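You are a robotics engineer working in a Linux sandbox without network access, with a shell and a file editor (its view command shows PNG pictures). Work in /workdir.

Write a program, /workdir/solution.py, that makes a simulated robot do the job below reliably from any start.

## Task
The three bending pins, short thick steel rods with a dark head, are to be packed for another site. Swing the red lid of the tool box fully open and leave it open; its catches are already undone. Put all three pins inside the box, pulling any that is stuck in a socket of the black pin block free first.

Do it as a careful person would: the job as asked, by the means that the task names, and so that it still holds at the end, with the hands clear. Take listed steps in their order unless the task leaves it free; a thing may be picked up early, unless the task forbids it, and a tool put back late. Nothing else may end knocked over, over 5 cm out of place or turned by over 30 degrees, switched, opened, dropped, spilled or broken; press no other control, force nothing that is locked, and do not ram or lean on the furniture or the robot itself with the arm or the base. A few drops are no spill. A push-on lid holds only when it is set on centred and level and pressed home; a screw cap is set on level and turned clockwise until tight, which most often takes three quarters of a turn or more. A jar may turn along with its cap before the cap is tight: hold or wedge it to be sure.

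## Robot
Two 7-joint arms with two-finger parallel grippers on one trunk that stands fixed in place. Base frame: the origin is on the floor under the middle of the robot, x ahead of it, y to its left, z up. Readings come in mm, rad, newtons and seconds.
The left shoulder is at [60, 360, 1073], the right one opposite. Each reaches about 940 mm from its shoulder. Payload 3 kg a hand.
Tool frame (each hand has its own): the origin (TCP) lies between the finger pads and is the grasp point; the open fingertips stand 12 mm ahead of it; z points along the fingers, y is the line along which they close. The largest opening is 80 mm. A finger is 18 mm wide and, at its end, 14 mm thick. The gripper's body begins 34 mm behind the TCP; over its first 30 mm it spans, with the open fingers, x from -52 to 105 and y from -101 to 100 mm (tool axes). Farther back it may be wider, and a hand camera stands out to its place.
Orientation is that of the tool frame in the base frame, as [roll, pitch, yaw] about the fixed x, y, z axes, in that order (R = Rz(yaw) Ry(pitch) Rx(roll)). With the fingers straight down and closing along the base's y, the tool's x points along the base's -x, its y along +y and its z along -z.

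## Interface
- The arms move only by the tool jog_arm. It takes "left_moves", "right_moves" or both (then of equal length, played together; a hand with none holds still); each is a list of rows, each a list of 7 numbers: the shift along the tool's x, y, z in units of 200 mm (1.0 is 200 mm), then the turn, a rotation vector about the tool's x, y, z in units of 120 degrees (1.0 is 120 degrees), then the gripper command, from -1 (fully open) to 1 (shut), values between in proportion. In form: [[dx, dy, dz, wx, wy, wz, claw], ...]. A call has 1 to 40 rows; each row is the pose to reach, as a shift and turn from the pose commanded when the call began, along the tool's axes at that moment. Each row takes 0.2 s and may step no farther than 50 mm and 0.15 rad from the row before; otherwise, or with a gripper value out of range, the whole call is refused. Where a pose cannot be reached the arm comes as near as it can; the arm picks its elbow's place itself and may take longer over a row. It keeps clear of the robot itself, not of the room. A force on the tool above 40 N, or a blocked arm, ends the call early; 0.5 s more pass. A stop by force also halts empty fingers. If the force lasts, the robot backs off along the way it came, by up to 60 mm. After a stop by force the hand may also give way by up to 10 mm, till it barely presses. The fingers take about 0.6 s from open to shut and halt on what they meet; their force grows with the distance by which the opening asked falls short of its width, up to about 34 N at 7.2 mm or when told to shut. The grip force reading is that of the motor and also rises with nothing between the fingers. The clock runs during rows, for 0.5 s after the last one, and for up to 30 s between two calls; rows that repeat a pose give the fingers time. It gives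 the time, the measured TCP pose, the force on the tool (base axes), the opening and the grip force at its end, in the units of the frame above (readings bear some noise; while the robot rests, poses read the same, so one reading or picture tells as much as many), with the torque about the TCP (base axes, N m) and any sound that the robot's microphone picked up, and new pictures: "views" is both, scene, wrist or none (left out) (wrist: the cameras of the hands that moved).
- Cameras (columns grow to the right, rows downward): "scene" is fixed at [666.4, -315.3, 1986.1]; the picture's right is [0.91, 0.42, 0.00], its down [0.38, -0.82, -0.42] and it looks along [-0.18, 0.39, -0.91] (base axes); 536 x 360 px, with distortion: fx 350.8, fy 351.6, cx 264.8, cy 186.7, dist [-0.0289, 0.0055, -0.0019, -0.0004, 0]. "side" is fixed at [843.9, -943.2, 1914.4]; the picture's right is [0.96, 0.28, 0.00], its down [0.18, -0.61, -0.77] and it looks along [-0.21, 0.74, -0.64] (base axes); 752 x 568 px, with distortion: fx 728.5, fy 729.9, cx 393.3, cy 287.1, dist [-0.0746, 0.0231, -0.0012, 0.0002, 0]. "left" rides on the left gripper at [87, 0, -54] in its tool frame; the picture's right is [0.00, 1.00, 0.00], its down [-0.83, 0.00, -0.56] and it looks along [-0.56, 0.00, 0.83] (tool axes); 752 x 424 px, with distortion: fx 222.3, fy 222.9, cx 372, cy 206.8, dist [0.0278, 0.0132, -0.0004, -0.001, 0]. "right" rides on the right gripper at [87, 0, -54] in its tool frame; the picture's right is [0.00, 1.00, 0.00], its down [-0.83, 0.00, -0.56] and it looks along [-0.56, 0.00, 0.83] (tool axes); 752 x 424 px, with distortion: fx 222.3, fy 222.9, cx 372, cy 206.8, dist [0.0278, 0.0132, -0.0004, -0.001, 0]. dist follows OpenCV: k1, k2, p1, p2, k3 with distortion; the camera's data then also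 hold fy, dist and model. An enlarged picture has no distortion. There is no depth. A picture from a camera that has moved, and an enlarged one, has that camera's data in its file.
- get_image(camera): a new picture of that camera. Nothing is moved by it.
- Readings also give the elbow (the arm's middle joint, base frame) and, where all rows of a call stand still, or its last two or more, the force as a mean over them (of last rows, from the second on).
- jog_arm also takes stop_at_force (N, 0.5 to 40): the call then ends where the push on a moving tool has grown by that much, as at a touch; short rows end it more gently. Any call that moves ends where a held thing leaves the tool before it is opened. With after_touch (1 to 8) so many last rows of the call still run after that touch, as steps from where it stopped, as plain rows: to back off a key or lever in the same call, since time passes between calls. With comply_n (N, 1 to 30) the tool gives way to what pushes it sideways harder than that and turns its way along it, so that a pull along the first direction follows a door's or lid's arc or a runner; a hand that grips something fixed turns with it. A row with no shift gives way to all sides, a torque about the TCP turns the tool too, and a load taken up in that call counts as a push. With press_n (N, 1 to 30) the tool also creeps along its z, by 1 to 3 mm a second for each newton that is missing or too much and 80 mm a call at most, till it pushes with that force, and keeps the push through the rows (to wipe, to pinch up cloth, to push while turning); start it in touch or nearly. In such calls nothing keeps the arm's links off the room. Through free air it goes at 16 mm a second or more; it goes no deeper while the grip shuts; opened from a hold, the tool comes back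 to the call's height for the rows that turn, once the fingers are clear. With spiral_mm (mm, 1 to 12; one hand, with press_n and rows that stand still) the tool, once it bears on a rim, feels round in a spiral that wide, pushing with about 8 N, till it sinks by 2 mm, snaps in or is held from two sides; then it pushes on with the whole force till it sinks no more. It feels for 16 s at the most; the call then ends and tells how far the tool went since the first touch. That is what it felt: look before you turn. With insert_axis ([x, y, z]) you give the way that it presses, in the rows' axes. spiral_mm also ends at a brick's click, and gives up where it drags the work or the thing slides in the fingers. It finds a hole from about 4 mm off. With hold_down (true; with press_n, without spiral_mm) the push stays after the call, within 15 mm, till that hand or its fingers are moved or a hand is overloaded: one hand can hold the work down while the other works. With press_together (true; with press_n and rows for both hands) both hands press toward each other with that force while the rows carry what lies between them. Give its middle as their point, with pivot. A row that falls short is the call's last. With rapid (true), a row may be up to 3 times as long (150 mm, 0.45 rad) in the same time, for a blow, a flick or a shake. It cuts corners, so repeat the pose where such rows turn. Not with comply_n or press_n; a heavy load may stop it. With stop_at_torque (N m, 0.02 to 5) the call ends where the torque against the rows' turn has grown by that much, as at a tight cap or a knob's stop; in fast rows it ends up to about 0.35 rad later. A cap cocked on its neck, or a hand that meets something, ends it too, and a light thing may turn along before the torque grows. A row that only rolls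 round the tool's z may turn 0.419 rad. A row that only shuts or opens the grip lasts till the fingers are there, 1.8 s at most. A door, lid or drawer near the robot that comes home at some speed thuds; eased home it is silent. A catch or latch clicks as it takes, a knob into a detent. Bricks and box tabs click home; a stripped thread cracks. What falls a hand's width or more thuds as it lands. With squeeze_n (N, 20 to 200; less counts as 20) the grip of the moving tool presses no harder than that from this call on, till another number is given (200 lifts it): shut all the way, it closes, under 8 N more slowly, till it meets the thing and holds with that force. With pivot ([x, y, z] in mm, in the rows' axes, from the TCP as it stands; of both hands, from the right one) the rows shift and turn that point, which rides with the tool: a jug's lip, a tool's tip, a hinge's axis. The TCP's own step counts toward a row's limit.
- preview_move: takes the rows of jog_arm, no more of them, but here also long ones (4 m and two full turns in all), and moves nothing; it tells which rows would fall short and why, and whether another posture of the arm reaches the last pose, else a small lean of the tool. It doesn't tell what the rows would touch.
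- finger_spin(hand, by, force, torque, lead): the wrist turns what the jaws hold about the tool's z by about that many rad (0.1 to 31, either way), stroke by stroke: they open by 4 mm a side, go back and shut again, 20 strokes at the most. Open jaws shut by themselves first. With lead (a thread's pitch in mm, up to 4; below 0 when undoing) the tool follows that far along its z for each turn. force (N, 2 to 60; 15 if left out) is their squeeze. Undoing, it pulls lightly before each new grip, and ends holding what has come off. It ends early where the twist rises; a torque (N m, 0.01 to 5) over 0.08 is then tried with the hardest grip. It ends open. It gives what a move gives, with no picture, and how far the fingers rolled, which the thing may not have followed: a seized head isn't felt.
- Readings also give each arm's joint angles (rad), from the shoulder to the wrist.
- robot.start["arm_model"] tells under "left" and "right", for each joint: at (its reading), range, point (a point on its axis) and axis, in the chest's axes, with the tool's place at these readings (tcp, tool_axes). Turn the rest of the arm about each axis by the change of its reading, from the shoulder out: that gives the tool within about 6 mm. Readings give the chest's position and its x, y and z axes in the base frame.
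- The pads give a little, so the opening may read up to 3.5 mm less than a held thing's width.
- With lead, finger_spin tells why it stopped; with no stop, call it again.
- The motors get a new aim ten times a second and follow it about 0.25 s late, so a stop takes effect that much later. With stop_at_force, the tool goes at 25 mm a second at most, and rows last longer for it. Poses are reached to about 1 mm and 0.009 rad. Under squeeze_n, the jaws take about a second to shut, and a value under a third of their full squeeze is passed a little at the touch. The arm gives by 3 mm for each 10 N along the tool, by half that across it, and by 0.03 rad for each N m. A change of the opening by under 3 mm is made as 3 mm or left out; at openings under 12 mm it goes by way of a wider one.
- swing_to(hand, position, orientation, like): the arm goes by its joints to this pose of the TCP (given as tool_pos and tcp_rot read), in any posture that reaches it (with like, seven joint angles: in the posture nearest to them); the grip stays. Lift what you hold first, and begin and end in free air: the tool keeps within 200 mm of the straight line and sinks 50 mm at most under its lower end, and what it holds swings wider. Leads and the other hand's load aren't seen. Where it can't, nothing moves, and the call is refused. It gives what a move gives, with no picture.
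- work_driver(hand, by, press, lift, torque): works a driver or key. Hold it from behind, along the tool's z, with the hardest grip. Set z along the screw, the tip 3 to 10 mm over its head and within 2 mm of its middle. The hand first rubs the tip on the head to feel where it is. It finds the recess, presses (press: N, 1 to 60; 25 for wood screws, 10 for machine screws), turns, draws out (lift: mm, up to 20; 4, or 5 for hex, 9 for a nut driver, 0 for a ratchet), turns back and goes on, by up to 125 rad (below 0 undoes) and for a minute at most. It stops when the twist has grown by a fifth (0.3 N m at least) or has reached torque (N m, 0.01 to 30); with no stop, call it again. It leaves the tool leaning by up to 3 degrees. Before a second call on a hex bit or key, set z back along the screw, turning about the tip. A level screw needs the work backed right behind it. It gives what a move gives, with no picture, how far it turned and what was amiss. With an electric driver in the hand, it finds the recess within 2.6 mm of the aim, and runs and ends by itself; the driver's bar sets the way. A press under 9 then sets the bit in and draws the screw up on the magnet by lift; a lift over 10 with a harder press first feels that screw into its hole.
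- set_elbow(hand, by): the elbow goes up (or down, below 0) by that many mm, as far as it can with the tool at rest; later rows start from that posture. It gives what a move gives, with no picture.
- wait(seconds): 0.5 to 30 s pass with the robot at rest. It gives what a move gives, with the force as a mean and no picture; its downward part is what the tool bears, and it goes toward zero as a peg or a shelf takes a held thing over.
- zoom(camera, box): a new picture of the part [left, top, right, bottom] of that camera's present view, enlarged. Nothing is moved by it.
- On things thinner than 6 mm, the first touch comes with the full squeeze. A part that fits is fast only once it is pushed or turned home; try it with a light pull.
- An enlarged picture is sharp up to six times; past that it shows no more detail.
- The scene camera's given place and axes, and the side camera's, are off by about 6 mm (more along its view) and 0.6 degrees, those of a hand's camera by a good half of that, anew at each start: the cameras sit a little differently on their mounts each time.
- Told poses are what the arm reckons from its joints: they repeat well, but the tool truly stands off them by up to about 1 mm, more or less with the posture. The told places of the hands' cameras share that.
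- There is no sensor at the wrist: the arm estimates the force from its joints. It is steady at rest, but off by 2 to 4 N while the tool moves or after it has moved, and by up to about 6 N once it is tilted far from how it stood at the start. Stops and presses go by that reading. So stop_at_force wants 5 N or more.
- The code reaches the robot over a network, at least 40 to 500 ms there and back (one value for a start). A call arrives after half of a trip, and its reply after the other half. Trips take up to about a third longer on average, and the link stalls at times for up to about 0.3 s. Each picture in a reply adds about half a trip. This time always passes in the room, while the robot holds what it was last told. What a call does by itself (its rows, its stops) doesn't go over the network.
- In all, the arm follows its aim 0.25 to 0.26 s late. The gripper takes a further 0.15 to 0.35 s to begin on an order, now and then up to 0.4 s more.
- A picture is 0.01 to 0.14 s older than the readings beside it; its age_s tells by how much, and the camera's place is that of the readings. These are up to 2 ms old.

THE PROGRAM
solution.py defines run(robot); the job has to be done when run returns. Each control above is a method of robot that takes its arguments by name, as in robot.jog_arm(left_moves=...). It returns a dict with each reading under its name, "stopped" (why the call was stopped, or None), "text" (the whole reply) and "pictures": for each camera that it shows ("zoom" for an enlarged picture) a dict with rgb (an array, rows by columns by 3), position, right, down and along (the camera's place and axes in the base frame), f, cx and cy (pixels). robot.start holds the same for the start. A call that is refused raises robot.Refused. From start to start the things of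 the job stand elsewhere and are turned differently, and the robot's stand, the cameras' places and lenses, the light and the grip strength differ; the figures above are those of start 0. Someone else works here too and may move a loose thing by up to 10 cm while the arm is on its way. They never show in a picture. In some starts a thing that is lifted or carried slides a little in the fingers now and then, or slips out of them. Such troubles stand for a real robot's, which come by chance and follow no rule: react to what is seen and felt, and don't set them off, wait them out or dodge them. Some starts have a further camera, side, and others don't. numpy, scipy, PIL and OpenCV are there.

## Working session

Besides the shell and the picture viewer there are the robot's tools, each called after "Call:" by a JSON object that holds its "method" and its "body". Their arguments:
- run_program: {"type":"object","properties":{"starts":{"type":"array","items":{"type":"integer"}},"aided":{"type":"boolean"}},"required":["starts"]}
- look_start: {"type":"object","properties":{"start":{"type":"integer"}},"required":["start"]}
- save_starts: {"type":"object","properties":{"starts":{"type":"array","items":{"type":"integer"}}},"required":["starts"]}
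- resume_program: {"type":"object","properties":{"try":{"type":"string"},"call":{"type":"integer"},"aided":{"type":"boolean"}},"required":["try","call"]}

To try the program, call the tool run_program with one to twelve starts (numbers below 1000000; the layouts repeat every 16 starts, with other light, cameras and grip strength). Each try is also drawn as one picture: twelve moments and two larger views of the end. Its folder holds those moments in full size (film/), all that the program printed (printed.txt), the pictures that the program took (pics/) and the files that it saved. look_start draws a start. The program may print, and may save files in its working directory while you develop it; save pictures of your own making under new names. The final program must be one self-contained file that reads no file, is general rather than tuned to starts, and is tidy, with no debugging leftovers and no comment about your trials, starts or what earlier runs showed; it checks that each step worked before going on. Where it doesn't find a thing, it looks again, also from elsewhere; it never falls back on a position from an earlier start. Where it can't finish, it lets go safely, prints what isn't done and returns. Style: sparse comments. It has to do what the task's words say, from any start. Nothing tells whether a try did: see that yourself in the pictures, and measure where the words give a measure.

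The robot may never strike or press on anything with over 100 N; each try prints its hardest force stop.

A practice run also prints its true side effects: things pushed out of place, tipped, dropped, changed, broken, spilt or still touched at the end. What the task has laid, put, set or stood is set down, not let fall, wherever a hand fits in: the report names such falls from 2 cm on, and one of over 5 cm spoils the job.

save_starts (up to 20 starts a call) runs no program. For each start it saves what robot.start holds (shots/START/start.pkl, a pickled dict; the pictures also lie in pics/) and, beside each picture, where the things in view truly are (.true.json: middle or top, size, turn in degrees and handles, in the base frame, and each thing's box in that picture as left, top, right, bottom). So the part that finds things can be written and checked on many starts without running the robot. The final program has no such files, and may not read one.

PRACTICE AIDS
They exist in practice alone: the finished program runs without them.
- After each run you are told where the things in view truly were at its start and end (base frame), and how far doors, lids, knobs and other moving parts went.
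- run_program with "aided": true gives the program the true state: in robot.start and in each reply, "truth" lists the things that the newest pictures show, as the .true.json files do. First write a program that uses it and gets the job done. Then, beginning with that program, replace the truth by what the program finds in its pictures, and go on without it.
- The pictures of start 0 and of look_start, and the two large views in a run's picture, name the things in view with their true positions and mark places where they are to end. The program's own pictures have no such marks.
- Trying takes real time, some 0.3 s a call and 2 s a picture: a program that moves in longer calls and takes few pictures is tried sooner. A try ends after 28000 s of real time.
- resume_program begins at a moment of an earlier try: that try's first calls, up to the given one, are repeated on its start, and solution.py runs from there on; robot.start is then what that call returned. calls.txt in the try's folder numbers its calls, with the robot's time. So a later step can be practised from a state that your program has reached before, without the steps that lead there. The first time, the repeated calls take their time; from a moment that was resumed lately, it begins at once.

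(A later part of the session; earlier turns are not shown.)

Call:
{"method": "run_program", "body": {"starts": [336,337,338,339,340,341,342,343,344,345,346,347], "aided": false}}

```text
start 336: the program ran to its end; ended at 237 s after 99 calls; force stops 0; side effects: none; picture: runs/048_start336/film.png
truly, at the start (base frame, mm): tool box lid middle [643.0, 109.0, 1067.0], turned to -0.0 degrees (shut 0.0, open 105.0); bending pin middle [798.0, -130.0, 965.0], turned 0.0 degrees; tool box middle [643.0, 110.0, 963.0], turned 0.0 degrees; bending pin middle [798.0, -30.0, 965.0], turned 0.0 degrees; bending pin middle [620.0, -217.0, 910.0], turned 0.0 degrees
truly, at the end (base frame, mm): tool box lid middle [637.0, 289.0, 1118.0], turned to 105.0 degrees (shut 0.0, open 105.0); bending pin middle [547.0, 113.0, 915.0], turned -156.0 degrees; tool box middle [640.0, 111.0, 963.0], turned 1.0 degrees; bending pin middle [662.0, 136.0, 914.0], turned -177.0 degrees; bending pin middle [612.0, 131.0, 914.0], turned -179.0 degrees
truly, parts that move: tool box lid turns from 0 (shut) to 105 (open) degrees: -0 at the start, -0 to 105 on the way, 105 at the end; left tool box catch turns from 0 (shut) to 90 (open) degrees: 90 at the start, 90 to 90 on the way, 90 at the end; right tool box catch turns from 0 (shut) to 90 (open) degrees: 90 at the start, 90 to 90 on the way, 90 at the end; vice jaw slides from 0 (shut) to 80 (open) mm: -0 at the start, -0 to -0 on the way, -0 at the end; anti-spatter spray bottle trigger turns from 0 (shut) to 20 (open) degrees: -0 at the start, -0 to -0 on the way, -0 at the end
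Done: the lid is open and the pins are in the box

start 337: the program ran to its end; ended at 291 s after 110 calls; force stops 0; side effects: none; picture: runs/048_start337/film.png
truly, at the start (base frame, mm): tool box lid middle [472.0, 111.0, 1067.0], turned to -0.0 degrees (shut 0.0, open 105.0); bending pin middle [698.0, -180.0, 965.0], turned 0.0 degrees; tool box middle [473.0, 111.0, 963.0], turned -91.0 degrees; bending pin middle [698.0, -80.0, 965.0], turned 0.0 degrees; bending pin middle [520.0, -267.0, 910.0], turned 0.0 degrees; ear defenders middle [937.0, 271.0, 1398.0], turned 90.0 degrees; left tool box catch middle [344.0, 226.0, 986.0], turned to 90.0 degrees (shut 0.0, open 90.0); lid middle [878.0, 250.0, 1115.0], turned -90.0 degrees
truly, at the end (base frame, mm): tool box lid middle [651.0, 109.0, 1118.0], turned to 105.0 degrees (shut 0.0, open 105.0); bending pin middle [478.0, 84.0, 915.0], turned 89.0 degrees; tool box middle [474.0, 113.0, 963.0], turned -91.0 degrees; bending pin middle [453.0, 39.0, 914.0], turned 90.0 degrees; bending pin middle [458.0, 135.0, 914.0], turned 89.0 degrees; vice jaw middle [358.0, 510.0, 970.0], slid to -0.0 (shut 0.0, open 80.0); vice screw bar middle [283.0, 510.0, 946.0], turned to -0.0 degrees (shut 0.0, open 200.0)
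truly, parts that move: tool box lid turns from 0 (shut) to 105 (open) degrees: -0 at the start, -0 to 105 on the way, 105 at the end; left tool box catch turns from 0 (shut) to 90 (open) degrees: 90 at the start, 90 to 90 on the way, 90 at the end; right tool box catch turns from 0 (shut) to 90 (open) degrees: 90 at the start, 90 to 90 on the way, 90 at the end; vice jaw slides from 0 (shut) to 80 (open) mm: -0 at the start, -0 to -0 on the way, -0 at the end; vice screw bar turns from 0 (shut) to 200 (open) degrees: -0 at the start, -0 to -0 on the way, -0 at the end; left workbench drawer slides from 0 (shut) to 415 (open) mm: 0 at the start, 0 to 0 on the way, 0 at the end; anti-spatter spray bottle trigger turns from 0 (shut) to 20 (open) degrees: -0 at the start, -0 to -0 on the way, -0 at the end
Done: the lid is open and the pins are in the box

start 338: the program ran to its end; ended at 238 s after 100 calls; force stops 0; side effects: none; picture: runs/048_start338/film.png
truly, at the start (base frame, mm): tool box lid middle [511.0, 193.0, 1067.0], turned to -0.0 degrees (shut 0.0, open 105.0); bending pin middle [698.0, -180.0, 965.0], turned 0.0 degrees; tool box middle [513.0, 193.0, 963.0], turned -110.0 degrees; bending pin middle [698.0, -80.0, 965.0], turned 0.0 degrees; bending pin middle [520.0, -267.0, 910.0], turned 0.0 degrees; right tool box catch middle [350.0, 133.0, 986.0], turned to 90.0 degrees (shut 0.0, open 90.0); left tool box catch middle [427.0, 343.0, 986.0], turned to 90.0 degrees (shut 0.0, open 90.0)
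truly, at the end (base frame, mm): tool box lid middle [680.0, 129.0, 1118.0], turned to 105.0 degrees (shut 0.0, open 105.0); bending pin middle [490.0, 118.0, 915.0], turned 71.0 degrees; tool box middle [513.0, 190.0, 963.0], turned -110.0 degrees; bending pin middle [525.0, 211.0, 915.0], turned 69.0 degrees; bending pin middle [486.0, 173.0, 914.0], turned 70.0 degrees; vice jaw middle [358.0, 510.0, 970.0], slid to -0.0 (shut 0.0, open 80.0); vice screw bar middle [283.0, 510.0, 946.0], turned to -0.0 degrees (shut 0.0, open 200.0); left tool box catch middle [427.0, 341.0, 986.0], turned to 90.0 degrees (shut 0.0, open 90.0)
truly, parts that move: tool box lid turns from 0 (shut) to 105 (open) degrees: -0 at the start, -0 to 105 on the way, 105 at the end; right tool box catch turns from 0 (shut) to 90 (open) degrees: 90 at the start, 90 to 90 on the way, 90 at the end; left tool box catch turns from 0 (shut) to 90 (open) degrees: 90 at the start, 90 to 90 on the way, 90 at the end; vice jaw slides from 0 (shut) to 80 (open) mm: -0 at the start, -0 to -0 on the way, -0 at the end; vice screw bar turns from 0 (shut) to 200 (open) degrees: -0 at the start, -0 to -0 on the way, -0 at the end; left workbench drawer slides from 0 (shut) to 415 (open) mm: 0 at the start, 0 to 0 on the way, 0 at the end; anti-spatter spray bottle trigger turns from 0 (shut) to 20 (open) degrees: -0 at the start, -0 to -0 on the way, -0 at the end; right workbench drawer slides from 0 (shut) to 415 (open) mm: 0 at the start, 0 to 0 on the way, 0 at the end
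Done: the lid is open and the pins are in the box

start 339: the program ran to its end; ended at 324 s after 147 calls; force stops 0; side effects: none; picture: runs/048_start339/film.png
truly, at the start (base frame, mm): tool box lid middle [559.0, 191.0, 1067.0], turned to -0.0 degrees (shut 0.0, open 105.0); bending pin middle [748.0, -180.0, 965.0], turned 0.0 degrees; tool box middle [559.0, 190.0, 963.0], turned 171.0 degrees; bending pin middle [748.0, -80.0, 965.0], turned 0.0 degrees; bending pin middle [570.0, -267.0, 910.0], turned 0.0 degrees; right tool box catch middle [470.0, 338.0, 986.0], turned to 90.0 degrees (shut 0.0, open 90.0)
truly, at the end (base frame, mm): tool box lid middle [530.0, 14.0, 1118.0], turned to 105.0 degrees (shut 0.0, open 105.0); bending pin middle [539.0, 207.0, 915.0], turned -7.0 degrees; tool box middle [558.0, 189.0, 963.0], turned 171.0 degrees; bending pin middle [588.0, 204.0, 914.0], turned 171.0 degrees; bending pin middle [494.0, 211.0, 915.0], turned 170.0 degrees; vice jaw middle [408.0, 510.0, 970.0], slid to -0.0 (shut 0.0, open 80.0); vice screw bar middle [333.0, 510.0, 946.0], turned to -0.0 degrees (shut 0.0, open 200.0)
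truly, parts that move: tool box lid turns from 0 (shut) to 105 (open) degrees: -0 at the start, -0 to 105 on the way, 105 at the end; right tool box catch turns from 0 (shut) to 90 (open) degrees: 90 at the start, 90 to 90 on the way, 90 at the end; left tool box catch turns from 0 (shut) to 90 (open) degrees: 90 at the start, 90 to 90 on the way, 90 at the end; vice jaw slides from 0 (shut) to 80 (open) mm: -0 at the start, -0 to -0 on the way, -0 at the end; vice screw bar turns from 0 (shut) to 200 (open) degrees: -0 at the start, -0 to -0 on the way, -0 at the end; anti-spatter spray bottle trigger turns from 0 (shut) to 20 (open) degrees: -0 at the start, -0 to -0 on the way, -0 at the end
Done: the lid is open and the pins are in the box

start 340: the program ran to its end; ended at 241 s after 109 calls; force stops 0; side effects: none; picture: runs/048_start340/film.png
truly, at the start (base frame, mm): tool box lid middle [522.0, 226.0, 1067.0], turned to -0.0 degrees (shut 0.0, open 105.0); bending pin middle [698.0, -130.0, 965.0], turned 0.0 degrees; tool box middle [521.0, 226.0, 963.0], turned 66.0 degrees; bending pin middle [698.0, -30.0, 965.0], turned 0.0 degrees; bending pin middle [520.0, -217.0, 910.0], turned 0.0 degrees; left tool box catch middle [595.0, 70.0, 986.0], turned to 90.0 degrees (shut 0.0, open 90.0)
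truly, at the end (base frame, mm): tool box lid middle [359.0, 300.0, 1118.0], turned to 105.0 degrees (shut 0.0, open 105.0); bending pin middle [485.0, 158.0, 915.0], turned -113.0 degrees; tool box middle [520.0, 226.0, 963.0], turned 65.0 degrees; bending pin middle [505.0, 201.0, 915.0], turned 63.0 degrees; bending pin middle [547.0, 237.0, 915.0], turned -115.0 degrees; vice jaw middle [358.0, 560.0, 970.0], slid to -0.0 (shut 0.0, open 80.0); vice screw bar middle [283.0, 560.0, 946.0], turned to -0.0 degrees (shut 0.0, open 200.0)
truly, parts that move: tool box lid turns from 0 (shut) to 105 (open) degrees: -0 at the start, -0 to 105 on the way, 105 at the end; left tool box catch turns from 0 (shut) to 90 (open) degrees: 90 at the start, 90 to 90 on the way, 90 at the end; right tool box catch turns from 0 (shut) to 90 (open) degrees: 90 at the start, 90 to 90 on the way, 90 at the end; vice jaw slides from 0 (shut) to 80 (open) mm: -0 at the start, -0 to -0 on the way, -0 at the end; vice screw bar turns from 0 (shut) to 200 (open) degrees: -0 at the start, -0 to -0 on the way, -0 at the end; anti-spatter spray bottle trigger turns from 0 (shut) to 20 (open) degrees: -0 at the start, -0 to -0 on the way, -0 at the end
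Trouble: the pin has been moved
Done: the lid is open and the pins are in the box

start 341: the program ran to its end; ended at 213 s after 98 calls; force stops 0; side effects: none; picture: runs/048_start341/film.png
truly, at the start (base frame, mm): tool box lid middle [560.0, 232.0, 1067.0], turned to -0.0 degrees (shut 0.0, open 105.0); bending pin middle [748.0, -230.0, 965.0], turned 0.0 degrees; tool box middle [559.0, 234.0, 963.0], turned 15.0 degrees; bending pin middle [748.0, -130.0, 965.0], turned 0.0 degrees; bending pin middle [570.0, -317.0, 910.0], turned 0.0 degrees
truly, at the end (base frame, mm): tool box lid middle [513.0, 405.0, 1118.0], turned to 105.0 degrees (shut 0.0, open 105.0); bending pin middle [469.0, 212.0, 915.0], turned -143.0 degrees; tool box middle [559.0, 233.0, 963.0], turned 15.0 degrees; bending pin middle [527.0, 227.0, 915.0], turned 33.0 degrees; bending pin middle [595.0, 223.0, 915.0], turned 14.0 degrees; vice jaw middle [408.0, 460.0, 970.0], slid to -0.0 (shut 0.0, open 80.0)
truly, parts that move: tool box lid turns from 0 (shut) to 105 (open) degrees: -0 at the start, -0 to 105 on the way, 105 at the end; left tool box catch turns from 0 (shut) to 90 (open) degrees: 90 at the start, 90 to 90 on the way, 90 at the end; right tool box catch turns from 0 (shut) to 90 (open) degrees: 90 at the start, 90 to 90 on the way, 90 at the end; vice jaw slides from 0 (shut) to 80 (open) mm: -0 at the start, -0 to -0 on the way, -0 at the end; vice screw bar turns from 0 (shut) to 200 (open) degrees: -0 at the start, -0 to -0 on the way, -0 at the end; anti-spatter spray bottle trigger turns from 0 (shut) to 20 (open) degrees: -0 at the start, -0 to -0 on the way, -0 at the end
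Done: the lid is open and the pins are in the box

start 342: the program ran to its end; ended at 329 s after 146 calls; force stops 0; side effects: none; picture: runs/048_start342/film.png
truly, at the start (base frame, mm): tool box lid middle [560.0, 180.0, 1067.0], turned to -0.0 degrees (shut 0.0, open 105.0); bending pin middle [748.0, -230.0, 965.0], turned 0.0 degrees; tool box middle [560.0, 179.0, 963.0], turned 157.0 degrees; bending pin middle [748.0, -130.0, 965.0], turned 0.0 degrees; bending pin middle [570.0, -317.0, 910.0], turned 0.0 degrees
truly, at the end (base frame, mm): tool box lid middle [491.0, 15.0, 1118.0], turned to 105.0 degrees (shut 0.0, open 105.0); bending pin middle [565.0, 210.0, 915.0], turned 160.0 degrees; tool box middle [559.0, 180.0, 963.0], turned 158.0 degrees; bending pin middle [602.0, 179.0, 915.0], turned -20.0 degrees; bending pin middle [486.0, 224.0, 915.0], turned -42.0 degrees; vice jaw middle [408.0, 460.0, 970.0], slid to -0.0 (shut 0.0, open 80.0); vice screw bar middle [333.0, 460.0, 946.0], turned to -0.0 degrees (shut 0.0, open 200.0)
truly, parts that move: tool box lid turns from 0 (shut) to 105 (open) degrees: -0 at the start, -0 to 105 on the way, 105 at the end; right tool box catch turns from 0 (shut) to 90 (open) degrees: 90 at the start, 90 to 90 on the way, 90 at the end; left tool box catch turns from 0 (shut) to 90 (open) degrees: 90 at the start, 90 to 90 on the way, 90 at the end; anti-spatter spray bottle trigger turns from 0 (shut) to 20 (open) degrees: -0 at the start, -0 to -0 on the way, -0 at the end; vice jaw slides from 0 (shut) to 80 (open) mm: -0 at the start, -0 to -0 on the way, -0 at the end; vice screw bar turns from 0 (shut) to 200 (open) degrees: -0 at the start, -0 to -0 on the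 way, -0 at the end
Done: the lid is open and the pins are in the box

start 343: the program ran to its end; ended at 530 s after 240 calls; force stops 0; side effects: none; picture: runs/048_start343/film.png
truly, at the start (base frame, mm): tool box lid middle [592.0, 217.0, 1067.0], turned to -0.0 degrees (shut 0.0, open 105.0); bending pin middle [748.0, -230.0, 965.0], turned 0.0 degrees; tool box middle [592.0, 218.0, 963.0], turned -6.0 degrees; bending pin middle [748.0, -130.0, 965.0], turned 0.0 degrees; bending pin middle [570.0, -317.0, 910.0], turned 0.0 degrees
truly, at the end (base frame, mm): tool box lid middle [603.0, 370.0, 1118.0], turned to 105.0 degrees (shut 0.0, open 105.0); bending pin middle [616.0, 193.0, 915.0], turned 154.0 degrees; tool box middle [586.0, 193.0, 963.0], turned -6.0 degrees; bending pin middle [521.0, 215.0, 914.0], turned -13.0 degrees; bending pin middle [659.0, 168.0, 915.0], turned 154.0 degrees; vice jaw middle [408.0, 460.0, 970.0], slid to 0.0 (shut 0.0, open 80.0); vice screw bar middle [333.0, 460.0, 946.0], turned to -0.0 degrees (shut 0.0, open 200.0)
truly, parts that move: tool box lid turns from 0 (shut) to 105 (open) degrees: -0 at the start, -0 to 105 on the way, 105 at the end; left tool box catch turns from 0 (shut) to 90 (open) degrees: 90 at the start, 90 to 90 on the way, 90 at the end; right tool box catch turns from 0 (shut) to 90 (open) degrees: 90 at the start, 90 to 90 on the way, 90 at the end; anti-spatter spray bottle trigger turns from 0 (shut) to 20 (open) degrees: -0 at the start, -0 to -0 on the way, -0 at the end; vice jaw slides from 0 (shut) to 80 (open) mm: -0 at the start, -0 to -0 on the way, 0 at the end; vice screw bar turns from 0 (shut) to 200 (open) degrees: -0 at the start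, -0 to -0 on the way, -0 at the end
Trouble: the pin slipped out of the fingers
Trouble: the pin met something on its way down
Trouble: the pin met something on its way down
Trouble: the pin slipped as it was laid
Trouble: the pin slipped out of the fingers
Trouble: the pin slipped out of the fingers
Trouble: the pin slipped out of the fingers
Done: the lid is open and the pins are in the box

start 344: the program ran to its end; ended at 384 s after 163 calls; force stops 0; side effects: none; picture: runs/048_start344/film.png
truly, at the start (base frame, mm): tool box lid middle [591.0, 213.0, 1067.0], turned to -0.0 degrees (shut 0.0, open 105.0); bending pin middle [748.0, -180.0, 965.0], turned 0.0 degrees; tool box middle [592.0, 212.0, 963.0], turned -169.0 degrees; bending pin middle [748.0, -80.0, 965.0], turned 0.0 degrees; bending pin middle [570.0, -267.0, 910.0], turned 0.0 degrees; right tool box catch middle [457.0, 320.0, 986.0], turned to 90.0 degrees (shut 0.0, open 90.0)
truly, at the end (base frame, mm): tool box lid middle [626.0, 37.0, 1118.0], turned to 105.0 degrees (shut 0.0, open 105.0); bending pin middle [527.0, 196.0, 914.0], turned 14.0 degrees; tool box middle [593.0, 212.0, 963.0], turned -169.0 degrees; bending pin middle [574.0, 221.0, 915.0], turned 12.0 degrees; bending pin middle [628.0, 192.0, 915.0], turned -168.0 degrees; vice jaw middle [408.0, 510.0, 970.0], slid to -0.0 (shut 0.0, open 80.0); vice screw bar middle [333.0, 510.0, 946.0], turned to -0.0 degrees (shut 0.0, open 200.0)
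truly, parts that move: tool box lid turns from 0 (shut) to 105 (open) degrees: -0 at the start, -0 to 105 on the way, 105 at the end; right tool box catch turns from 0 (shut) to 90 (open) degrees: 90 at the start, 90 to 90 on the way, 90 at the end; left tool box catch turns from 0 (shut) to 90 (open) degrees: 90 at the start, 90 to 90 on the way, 90 at the end; anti-spatter spray bottle trigger turns from 0 (shut) to 20 (open) degrees: -0 at the start, -0 to -0 on the way, -0 at the end; vice jaw slides from 0 (shut) to 80 (open) mm: -0 at the start, -0 to -0 on the way, -0 at the end; vice screw bar turns from 0 (shut) to 200 (open) degrees: -0 at the start, -0 to -0 on the way, -0 at the end
Trouble: the pin slipped out of the fingers
Done: the lid is open and the pins are in the box

start 345: the program ran to its end; ended at 248 s after 94 calls; force stops 0; side effects: none; picture: runs/048_start345/film.png
truly, at the start (base frame, mm): tool box lid middle [556.0, 110.0, 1067.0], turned to -0.0 degrees (shut 0.0, open 105.0); bending pin middle [698.0, -230.0, 965.0], turned 0.0 degrees; tool box middle [557.0, 110.0, 963.0], turned -88.0 degrees; bending pin middle [698.0, -130.0, 965.0], turned 0.0 degrees; bending pin middle [520.0, -317.0, 910.0], turned 0.0 degrees; left tool box catch middle [421.0, 216.0, 986.0], turned to 90.0 degrees (shut 0.0, open 90.0); right tool box catch middle [430.0, -7.0, 986.0], turned to 90.0 degrees (shut 0.0, open 90.0)
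truly, at the end (base frame, mm): tool box lid middle [735.0, 119.0, 1118.0], turned to 105.0 degrees (shut 0.0, open 105.0); bending pin middle [561.0, 34.0, 915.0], turned 94.0 degrees; tool box middle [557.0, 112.0, 963.0], turned -88.0 degrees; bending pin middle [557.0, 85.0, 915.0], turned 92.0 degrees; bending pin middle [536.0, 129.0, 915.0], turned 93.0 degrees; vice jaw middle [358.0, 460.0, 970.0], slid to -0.0 (shut 0.0, open 80.0); vice screw bar middle [283.0, 460.0, 946.0], turned to -0.0 degrees (shut 0.0, open 200.0)
truly, parts that move: tool box lid turns from 0 (shut) to 105 (open) degrees: -0 at the start, -0 to 105 on the way, 105 at the end; left tool box catch turns from 0 (shut) to 90 (open) degrees: 90 at the start, 90 to 90 on the way, 90 at the end; right tool box catch turns from 0 (shut) to 90 (open) degrees: 90 at the start, 90 to 90 on the way, 90 at the end; vice jaw slides from 0 (shut) to 80 (open) mm: -0 at the start, -0 to -0 on the way, -0 at the end; vice screw bar turns from 0 (shut) to 200 (open) degrees: -0 at the start, -0 to -0 on the way, -0 at the end; anti-spatter spray bottle trigger turns from 0 (shut) to 20 (open) degrees: -0 at the start, -0 to -0 on the way, -0 at the end
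Done: the lid is open and the pins are in the box

start 346: the program ran to its end; ended at 292 s after 133 calls; force stops 0; side effects: none; picture: runs/048_start346/film.png
truly, at the start (base frame, mm): tool box lid middle [577.0, 237.0, 1067.0], turned to -0.0 degrees (shut 0.0, open 105.0); bending pin middle [748.0, -180.0, 965.0], turned 0.0 degrees; tool box middle [577.0, 236.0, 963.0], turned -156.0 degrees; bending pin middle [748.0, -80.0, 965.0], turned 0.0 degrees; bending pin middle [570.0, -267.0, 910.0], turned 0.0 degrees; right tool box catch middle [421.0, 310.0, 986.0], turned to 90.0 degrees (shut 0.0, open 90.0)
truly, at the end (base frame, mm): tool box lid middle [650.0, 74.0, 1118.0], turned to 105.0 degrees (shut 0.0, open 105.0); bending pin middle [518.0, 205.0, 915.0], turned 46.0 degrees; tool box middle [577.0, 236.0, 963.0], turned -156.0 degrees; bending pin middle [634.0, 236.0, 915.0], turned 26.0 degrees; bending pin middle [593.0, 218.0, 915.0], turned -156.0 degrees; vice jaw middle [408.0, 510.0, 970.0], slid to -0.0 (shut 0.0, open 80.0); vice screw bar middle [333.0, 510.0, 946.0], turned to -0.0 degrees (shut 0.0, open 200.0); right tool box catch middle [421.0, 311.0, 986.0], turned to 90.0 degrees (shut 0.0, open 90.0)
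truly, parts that move: tool box lid turns from 0 (shut) to 105 (open) degrees: -0 at the start, -0 to 105 on the way, 105 at the end; right tool box catch turns from 0 (shut) to 90 (open) degrees: 90 at the start, 90 to 90 on the way, 90 at the end; left tool box catch turns from 0 (shut) to 90 (open) degrees: 90 at the start, 90 to 90 on the way, 90 at the end; vice jaw slides from 0 (shut) to 80 (open) mm: -0 at the start, -0 to -0 on the way, -0 at the end; anti-spatter spray bottle trigger turns from 0 (shut) to 20 (open) degrees: -0 at the start, -0 to -0 on the way, -0 at the end; vice screw bar turns from 0 (shut) to 200 (open) degrees: -0 at the start, -0 to -0 on the way, -0 at the end; right workbench drawer slides from 0 (shut) to 415 (open) mm: 0 at the start, 0 to 0 on the way, 0 at the end
Trouble: the pin has been moved
Done: the lid is open and the pins are in the box

start 347: the program ran to its end; ended at 227 s after 96 calls; force stops 0; side effects: none; picture: runs/048_start347/film.png
truly, at the start (base frame, mm): tool box lid middle [508.0, 107.0, 1067.0], turned to -0.0 degrees (shut 0.0, open 105.0); bending pin middle [748.0, -230.0, 965.0], turned 0.0 degrees; tool box middle [509.0, 107.0, 963.0], turned -88.0 degrees; bending pin middle [748.0, -130.0, 965.0], turned 0.0 degrees; bending pin middle [570.0, -317.0, 910.0], turned 0.0 degrees; left tool box catch middle [374.0, 215.0, 986.0], turned to 90.0 degrees (shut 0.0, open 90.0); right tool box catch middle [381.0, -9.0, 986.0], turned to 90.0 degrees (shut 0.0, open 90.0)
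truly, at the end (base frame, mm): tool box lid middle [688.0, 114.0, 1118.0], turned to 105.0 degrees (shut 0.0, open 105.0); bending pin middle [519.0, 27.0, 915.0], turned 92.0 degrees; tool box middle [510.0, 108.0, 963.0], turned -88.0 degrees; bending pin middle [514.0, 122.0, 915.0], turned 92.0 degrees; bending pin middle [493.0, 78.0, 915.0], turned 91.0 degrees; vice jaw middle [408.0, 460.0, 970.0], slid to -0.0 (shut 0.0, open 80.0); vice screw bar middle [333.0, 460.0, 946.0], turned to -0.0 degrees (shut 0.0, open 200.0)
truly, parts that move: tool box lid turns from 0 (shut) to 105 (open) degrees: -0 at the start, -0 to 105 on the way, 105 at the end; left tool box catch turns from 0 (shut) to 90 (open) degrees: 90 at the start, 90 to 90 on the way, 90 at the end; right tool box catch turns from 0 (shut) to 90 (open) degrees: 90 at the start, 90 to 90 on the way, 90 at the end; vice jaw slides from 0 (shut) to 80 (open) mm: -0 at the start, -0 to -0 on the way, -0 at the end; vice screw bar turns from 0 (shut) to 200 (open) degrees: -0 at the start, -0 to -0 on the way, -0 at the end; left workbench drawer slides from 0 (shut) to 415 (open) mm: 0 at the start, 0 to 0 on the way, 0 at the end; anti-spatter spray bottle trigger turns from 0 (shut) to 20 (open) degrees: -0 at the start, -0 to -0 on the way, -0 at the end
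Done: the lid is open and the pins are in the box
```

View /workdir/runs/048_start343/film.png

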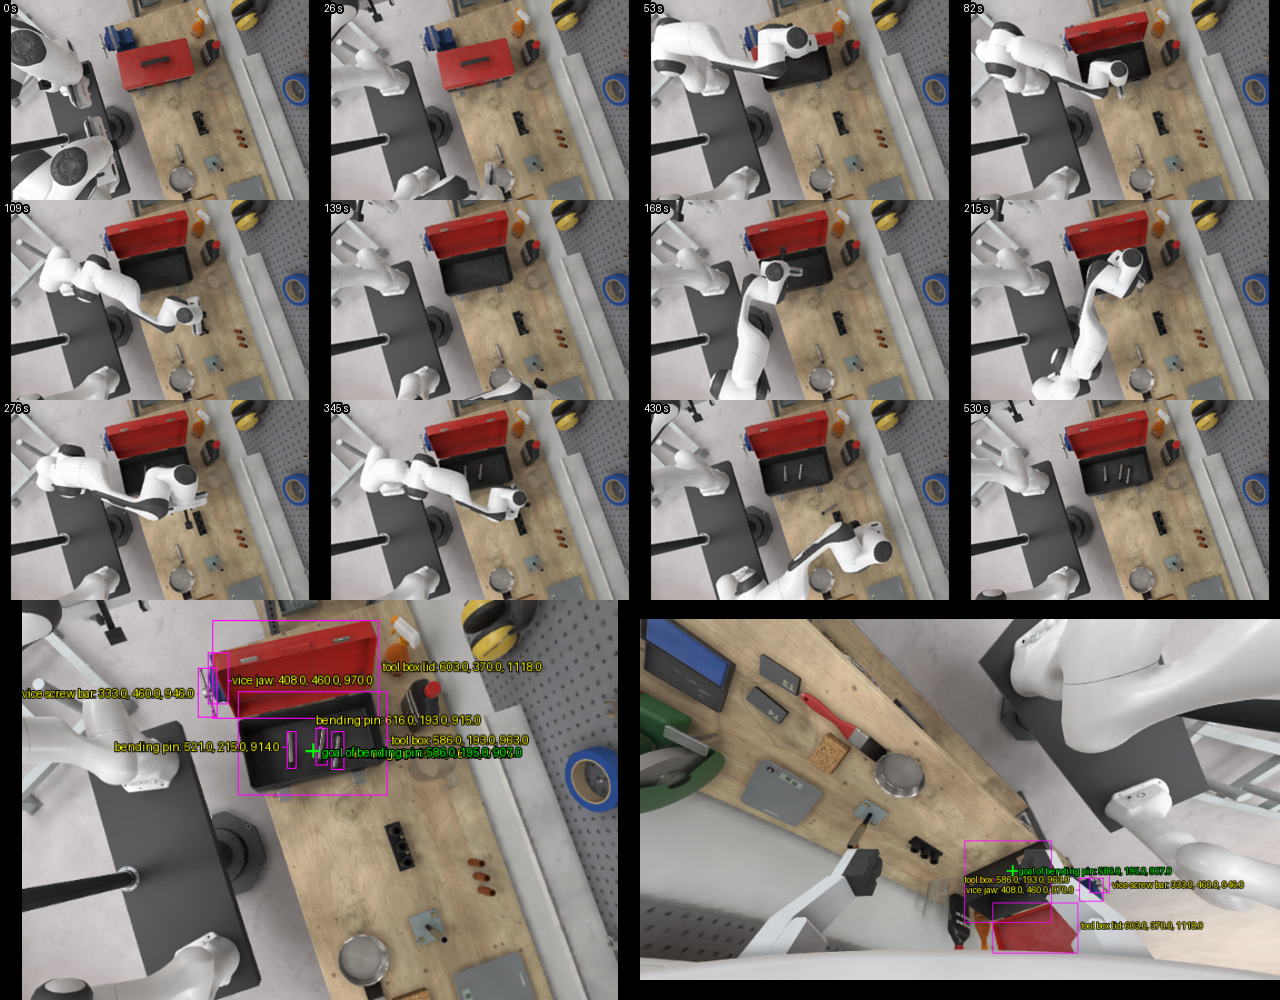

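```bash
cd /workdir/runs/048_start343; ls; cat printed.txt; head -c 6000 calls.txt
```

```text
calls.txt
film
film.png
pics
printed.txt
solution.py
Trouble: the pin slipped out of the fingers
Trouble: the pin met something on its way down
Trouble: the pin met something on its way down
Trouble: the pin slipped as it was laid
Trouble: the pin slipped out of the fingers
Trouble: the pin slipped out of the fingers
Trouble: the pin slipped out of the fingers
Done: the lid is open and the pins are in the box
1 3.8 s swing_to
2 5.5 s swing_to
3 8.0 s swing_to
4 8.1 s get_image
5 10.7 s swing_to
6 12.1 s swing_to
7 14.6 s swing_to
8 14.7 s get_image
9 16.9 s swing_to
10 17.0 s get_image
11 25.7 s swing_to
12 27.2 s swing_to
13 30.2 s swing_to
14 33.1 s swing_to
15 33.3 s get_image
16 35.2 s jog_arm
17 35.3 s get_image
18 38.5 s jog_arm
19 40.9 s jog_arm
20 44.8 s jog_arm
21 48.7 s jog_arm
22 52.6 s jog_arm
23 56.5 s jog_arm
24 60.4 s jog_arm
25 62.6 s jog_arm
26 63.6 s jog_arm
27 66.3 s swing_to
28 68.7 s swing_to
29 71.1 s swing_to
30 71.2 s get_image
31 74.5 s swing_to
32 76.3 s swing_to
33 79.3 s jog_arm
34 82.3 s jog_arm
35 84.4 s jog_arm
36 86.4 s jog_arm
37 88.4 s jog_arm
38 89.6 s jog_arm
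39 91.7 s swing_to
40 93.5 s swing_to
41 95.7 s jog_arm
42 95.8 s get_image
43 102.8 s swing_to
44 104.5 s swing_to
45 106.5 s jog_arm
46 106.6 s get_image
47 108.9 s jog_arm
48 109.0 s get_image
49 111.6 s jog_arm
50 113.9 s jog_arm
51 116.5 s jog_arm
52 118.9 s jog_arm
53 120.0 s jog_arm
54 122.0 s swing_to
55 123.7 s swing_to
56 125.8 s jog_arm
57 125.9 s get_image
58 128.5 s swing_to
59 128.6 s get_image
60 131.1 s swing_to
61 133.4 s swing_to
62 135.6 s swing_to
63 137.4 s swing_to
64 139.2 s swing_to
65 140.8 s swing_to
66 140.9 s get_image
67 147.7 s swing_to
68 148.9 s swing_to
69 150.0 s swing_to
70 152.2 s jog_arm
71 152.3 s get_image
72 154.6 s jog_arm
73 154.7 s get_image
74 157.2 s jog_arm
75 159.2 s jog_arm
76 162.0 s jog_arm
77 163.9 s swing_to
78 165.4 s swing_to
79 167.7 s swing_to
80 167.8 s get_image
81 174.8 s jog_arm
82 177.5 s jog_arm
83 179.0 s swing_to
84 179.1 s get_image
85 188.4 s jog_arm
86 191.4 s jog_arm
87 192.9 s swing_to
88 193.0 s get_image
89 204.0 s jog_arm
90 206.0 s jog_arm
91 209.7 s jog_arm
92 209.8 s get_image
93 215.1 s swing_to
94 216.9 s swing_to
95 218.7 s swing_to
96 219.8 s swing_to
97 221.6 s jog_arm
98 221.7 s get_image
99 224.0 s jog_arm
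100 224.1 s get_image
101 226.7 s jog_arm
102 228.7 s jog_arm
103 231.5 s jog_arm
104 234.1 s swing_to
105 235.6 s swing_to
106 237.1 s swing_to
107 238.5 s swing_to
108 238.6 s get_image
109 248.2 s jog_arm
110 250.2 s jog_arm
111 253.8 s jog_arm
112 255.7 s swing_to
113 257.3 s swing_to
114 259.7 s swing_to
115 261.6 s swing_to
116 264.2 s swing_to
117 264.3 s get_image
118 276.2 s swing_to
119 278.5 s swing_to
120 279.6 s swing_to
121 281.6 s jog_arm
122 281.7 s get_image
123 285.2 s jog_arm
124 285.3 s get_image
125 288.2 s jog_arm
126 290.2 s jog_arm
127 292.8 s jog_arm
128 296.4 s swing_to
129 298.3 s swing_to
130 300.3 s swing_to
131 303.1 s swing_to
132 305.4 s swing_to
133 307.8 s jog_arm
134 307.9 s get_image
135 310.8 s swing_to
136 310.9 s get_image
137 313.0 s swing_to
138 313.1 s get_image
139 322.8 s swing_to
140 325.1 s swing_to
141 327.4 s swing_to
142 329.8 s swing_to
143 330.9 s swing_to
144 332.9 s jog_arm
145 333.0 s get_image
146 336.5 s jog_arm
147 336.6 s get_image
148 339.5 s jog_arm
149 341.5 s jog_arm
150 342.9 s jog_arm
151 344.9 s jog_arm
152 346.4 s jog_arm
153 348.8 s swing_to
154 349.6 s swing_to
155 352.2 s swing_to
156 354.6 s swing_to
157 357.2 s swing_to
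158 359.7 s swing_to
159 362.5 s jog_arm
160 362.6 s get_image
161 365.3 s swing_to
162 365.4 s get_image
163 368.0 s swing_to
164 369.5 s swing_to
165 370.9 s swing_to
166 372.5 s swing_to
167 373.9 s swing_to
168 376.2 s swing_to
169 378.6 s jog_arm
170 378.7 s get_image
171 385.3 s swing_to
172 387.6 s jog_arm
173 387.7 s get_image
174 391.1 s jog_arm
175 391.2 s get_image
176 394.1 s jog_arm
177 396.1 s jog_arm
178 399.0 s jog_arm
179 401.1 s jog_arm
180 402.3 s jog_arm
181 403.9 s swing_to
182 405.3 s swing_to
183 407.5 s swing_to
184 409.1 s swing_to
185 411.9 s swing_to
186 413.7 s swing_to
187 413.8 s get_image
188 416.5 s swing_to
189 416.6 s get_image
190 418.6 s swing_to
191 420.8 s swing_to
192 422.3 s swing_to
193 424.7 s swing_to
194 426.3 s swing_to
195 427.8 s swing_to
196 429.8 s jog_arm
197 429.9 s get_image
198 434.0 s swing_to
199 435.4 s swing_to
200 436.9 s swing_to
201 441.7 s jog_arm
202 447.7 s jog_arm
203 448.9 s jog_arm
204 451.2 s swing_to
205 453.4 s swing_to
206 455.6 s jog_arm
207 455.7 s get_image
208 458.0 s swing_to
209 460.1 s swing_to
210 460.2 s get_image
211 469.1 s swing_to
212 470.6 s swing_to
213 472.4 s swing_to
214 474.8 s swing_to
215 476.1 s swing_to
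216 477.5 s swing_to
217 478.9 s swing_to
218 480.3 s swing_to
219 482.5 s jog_arm
220 482.6 s get_image
221 486.1 s jog_arm
222 486.2 s get_image
223 489.1 s jog_arm
224 491.4 s jog_arm
225 494.1 s jog_arm
226 497.3 s swing_to
227 499.4 s swing_to
228 501.8 s swing_to
229 501.9 s get_image
230 510.0 s jog_arm
231 512.6 s jog_arm
232 515.6 s jog_arm
233 515.7 s get_image
234 518.6 s swing_to
235 521.0 s swing_to
236 523.4 s swing_to
237 525.6 s jog_arm
238 525.7 s get_image
239 527.7 s swing_to
240 529.9 s swing_to
```

```bash
cd /workdir/runs; for d in $(ls -d *start*); do n=${d##*start}; n=${n%%_*}; if [ $((n % 16)) -eq 7 ]; then echo $d; fi; done; ls 048_start343/film; ls 048_start343/pics | head -30
```

```text
009_start215
010_start215
011_start231
012_start247
012_start263
020_start1127
024_start311
044_start327
048_start343
00_0s.png
01_26s.png
02_53s.png
03_82s.png
04_109s.png
05_139s.png
06_168s.png
07_215s.png
08_276s.png
09_345s.png
10_430s.png
11_530s.png
000_left.json
000_left.png
000_right.json
000_right.png
000_scene.json
000_scene.png
000_side.json
000_side.png
005_left.json
005_left.png
010_right.json
010_right.png
013_right.json
013_right.png
020_left.json
020_left.png
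022_left.json
022_left.png
040_left.json
040_left.png
056_left.json
056_left.png
061_left.json
061_left.png
064_left.json
064_left.png
075_left.json
075_left.png
077_left.json
077_left.png
```

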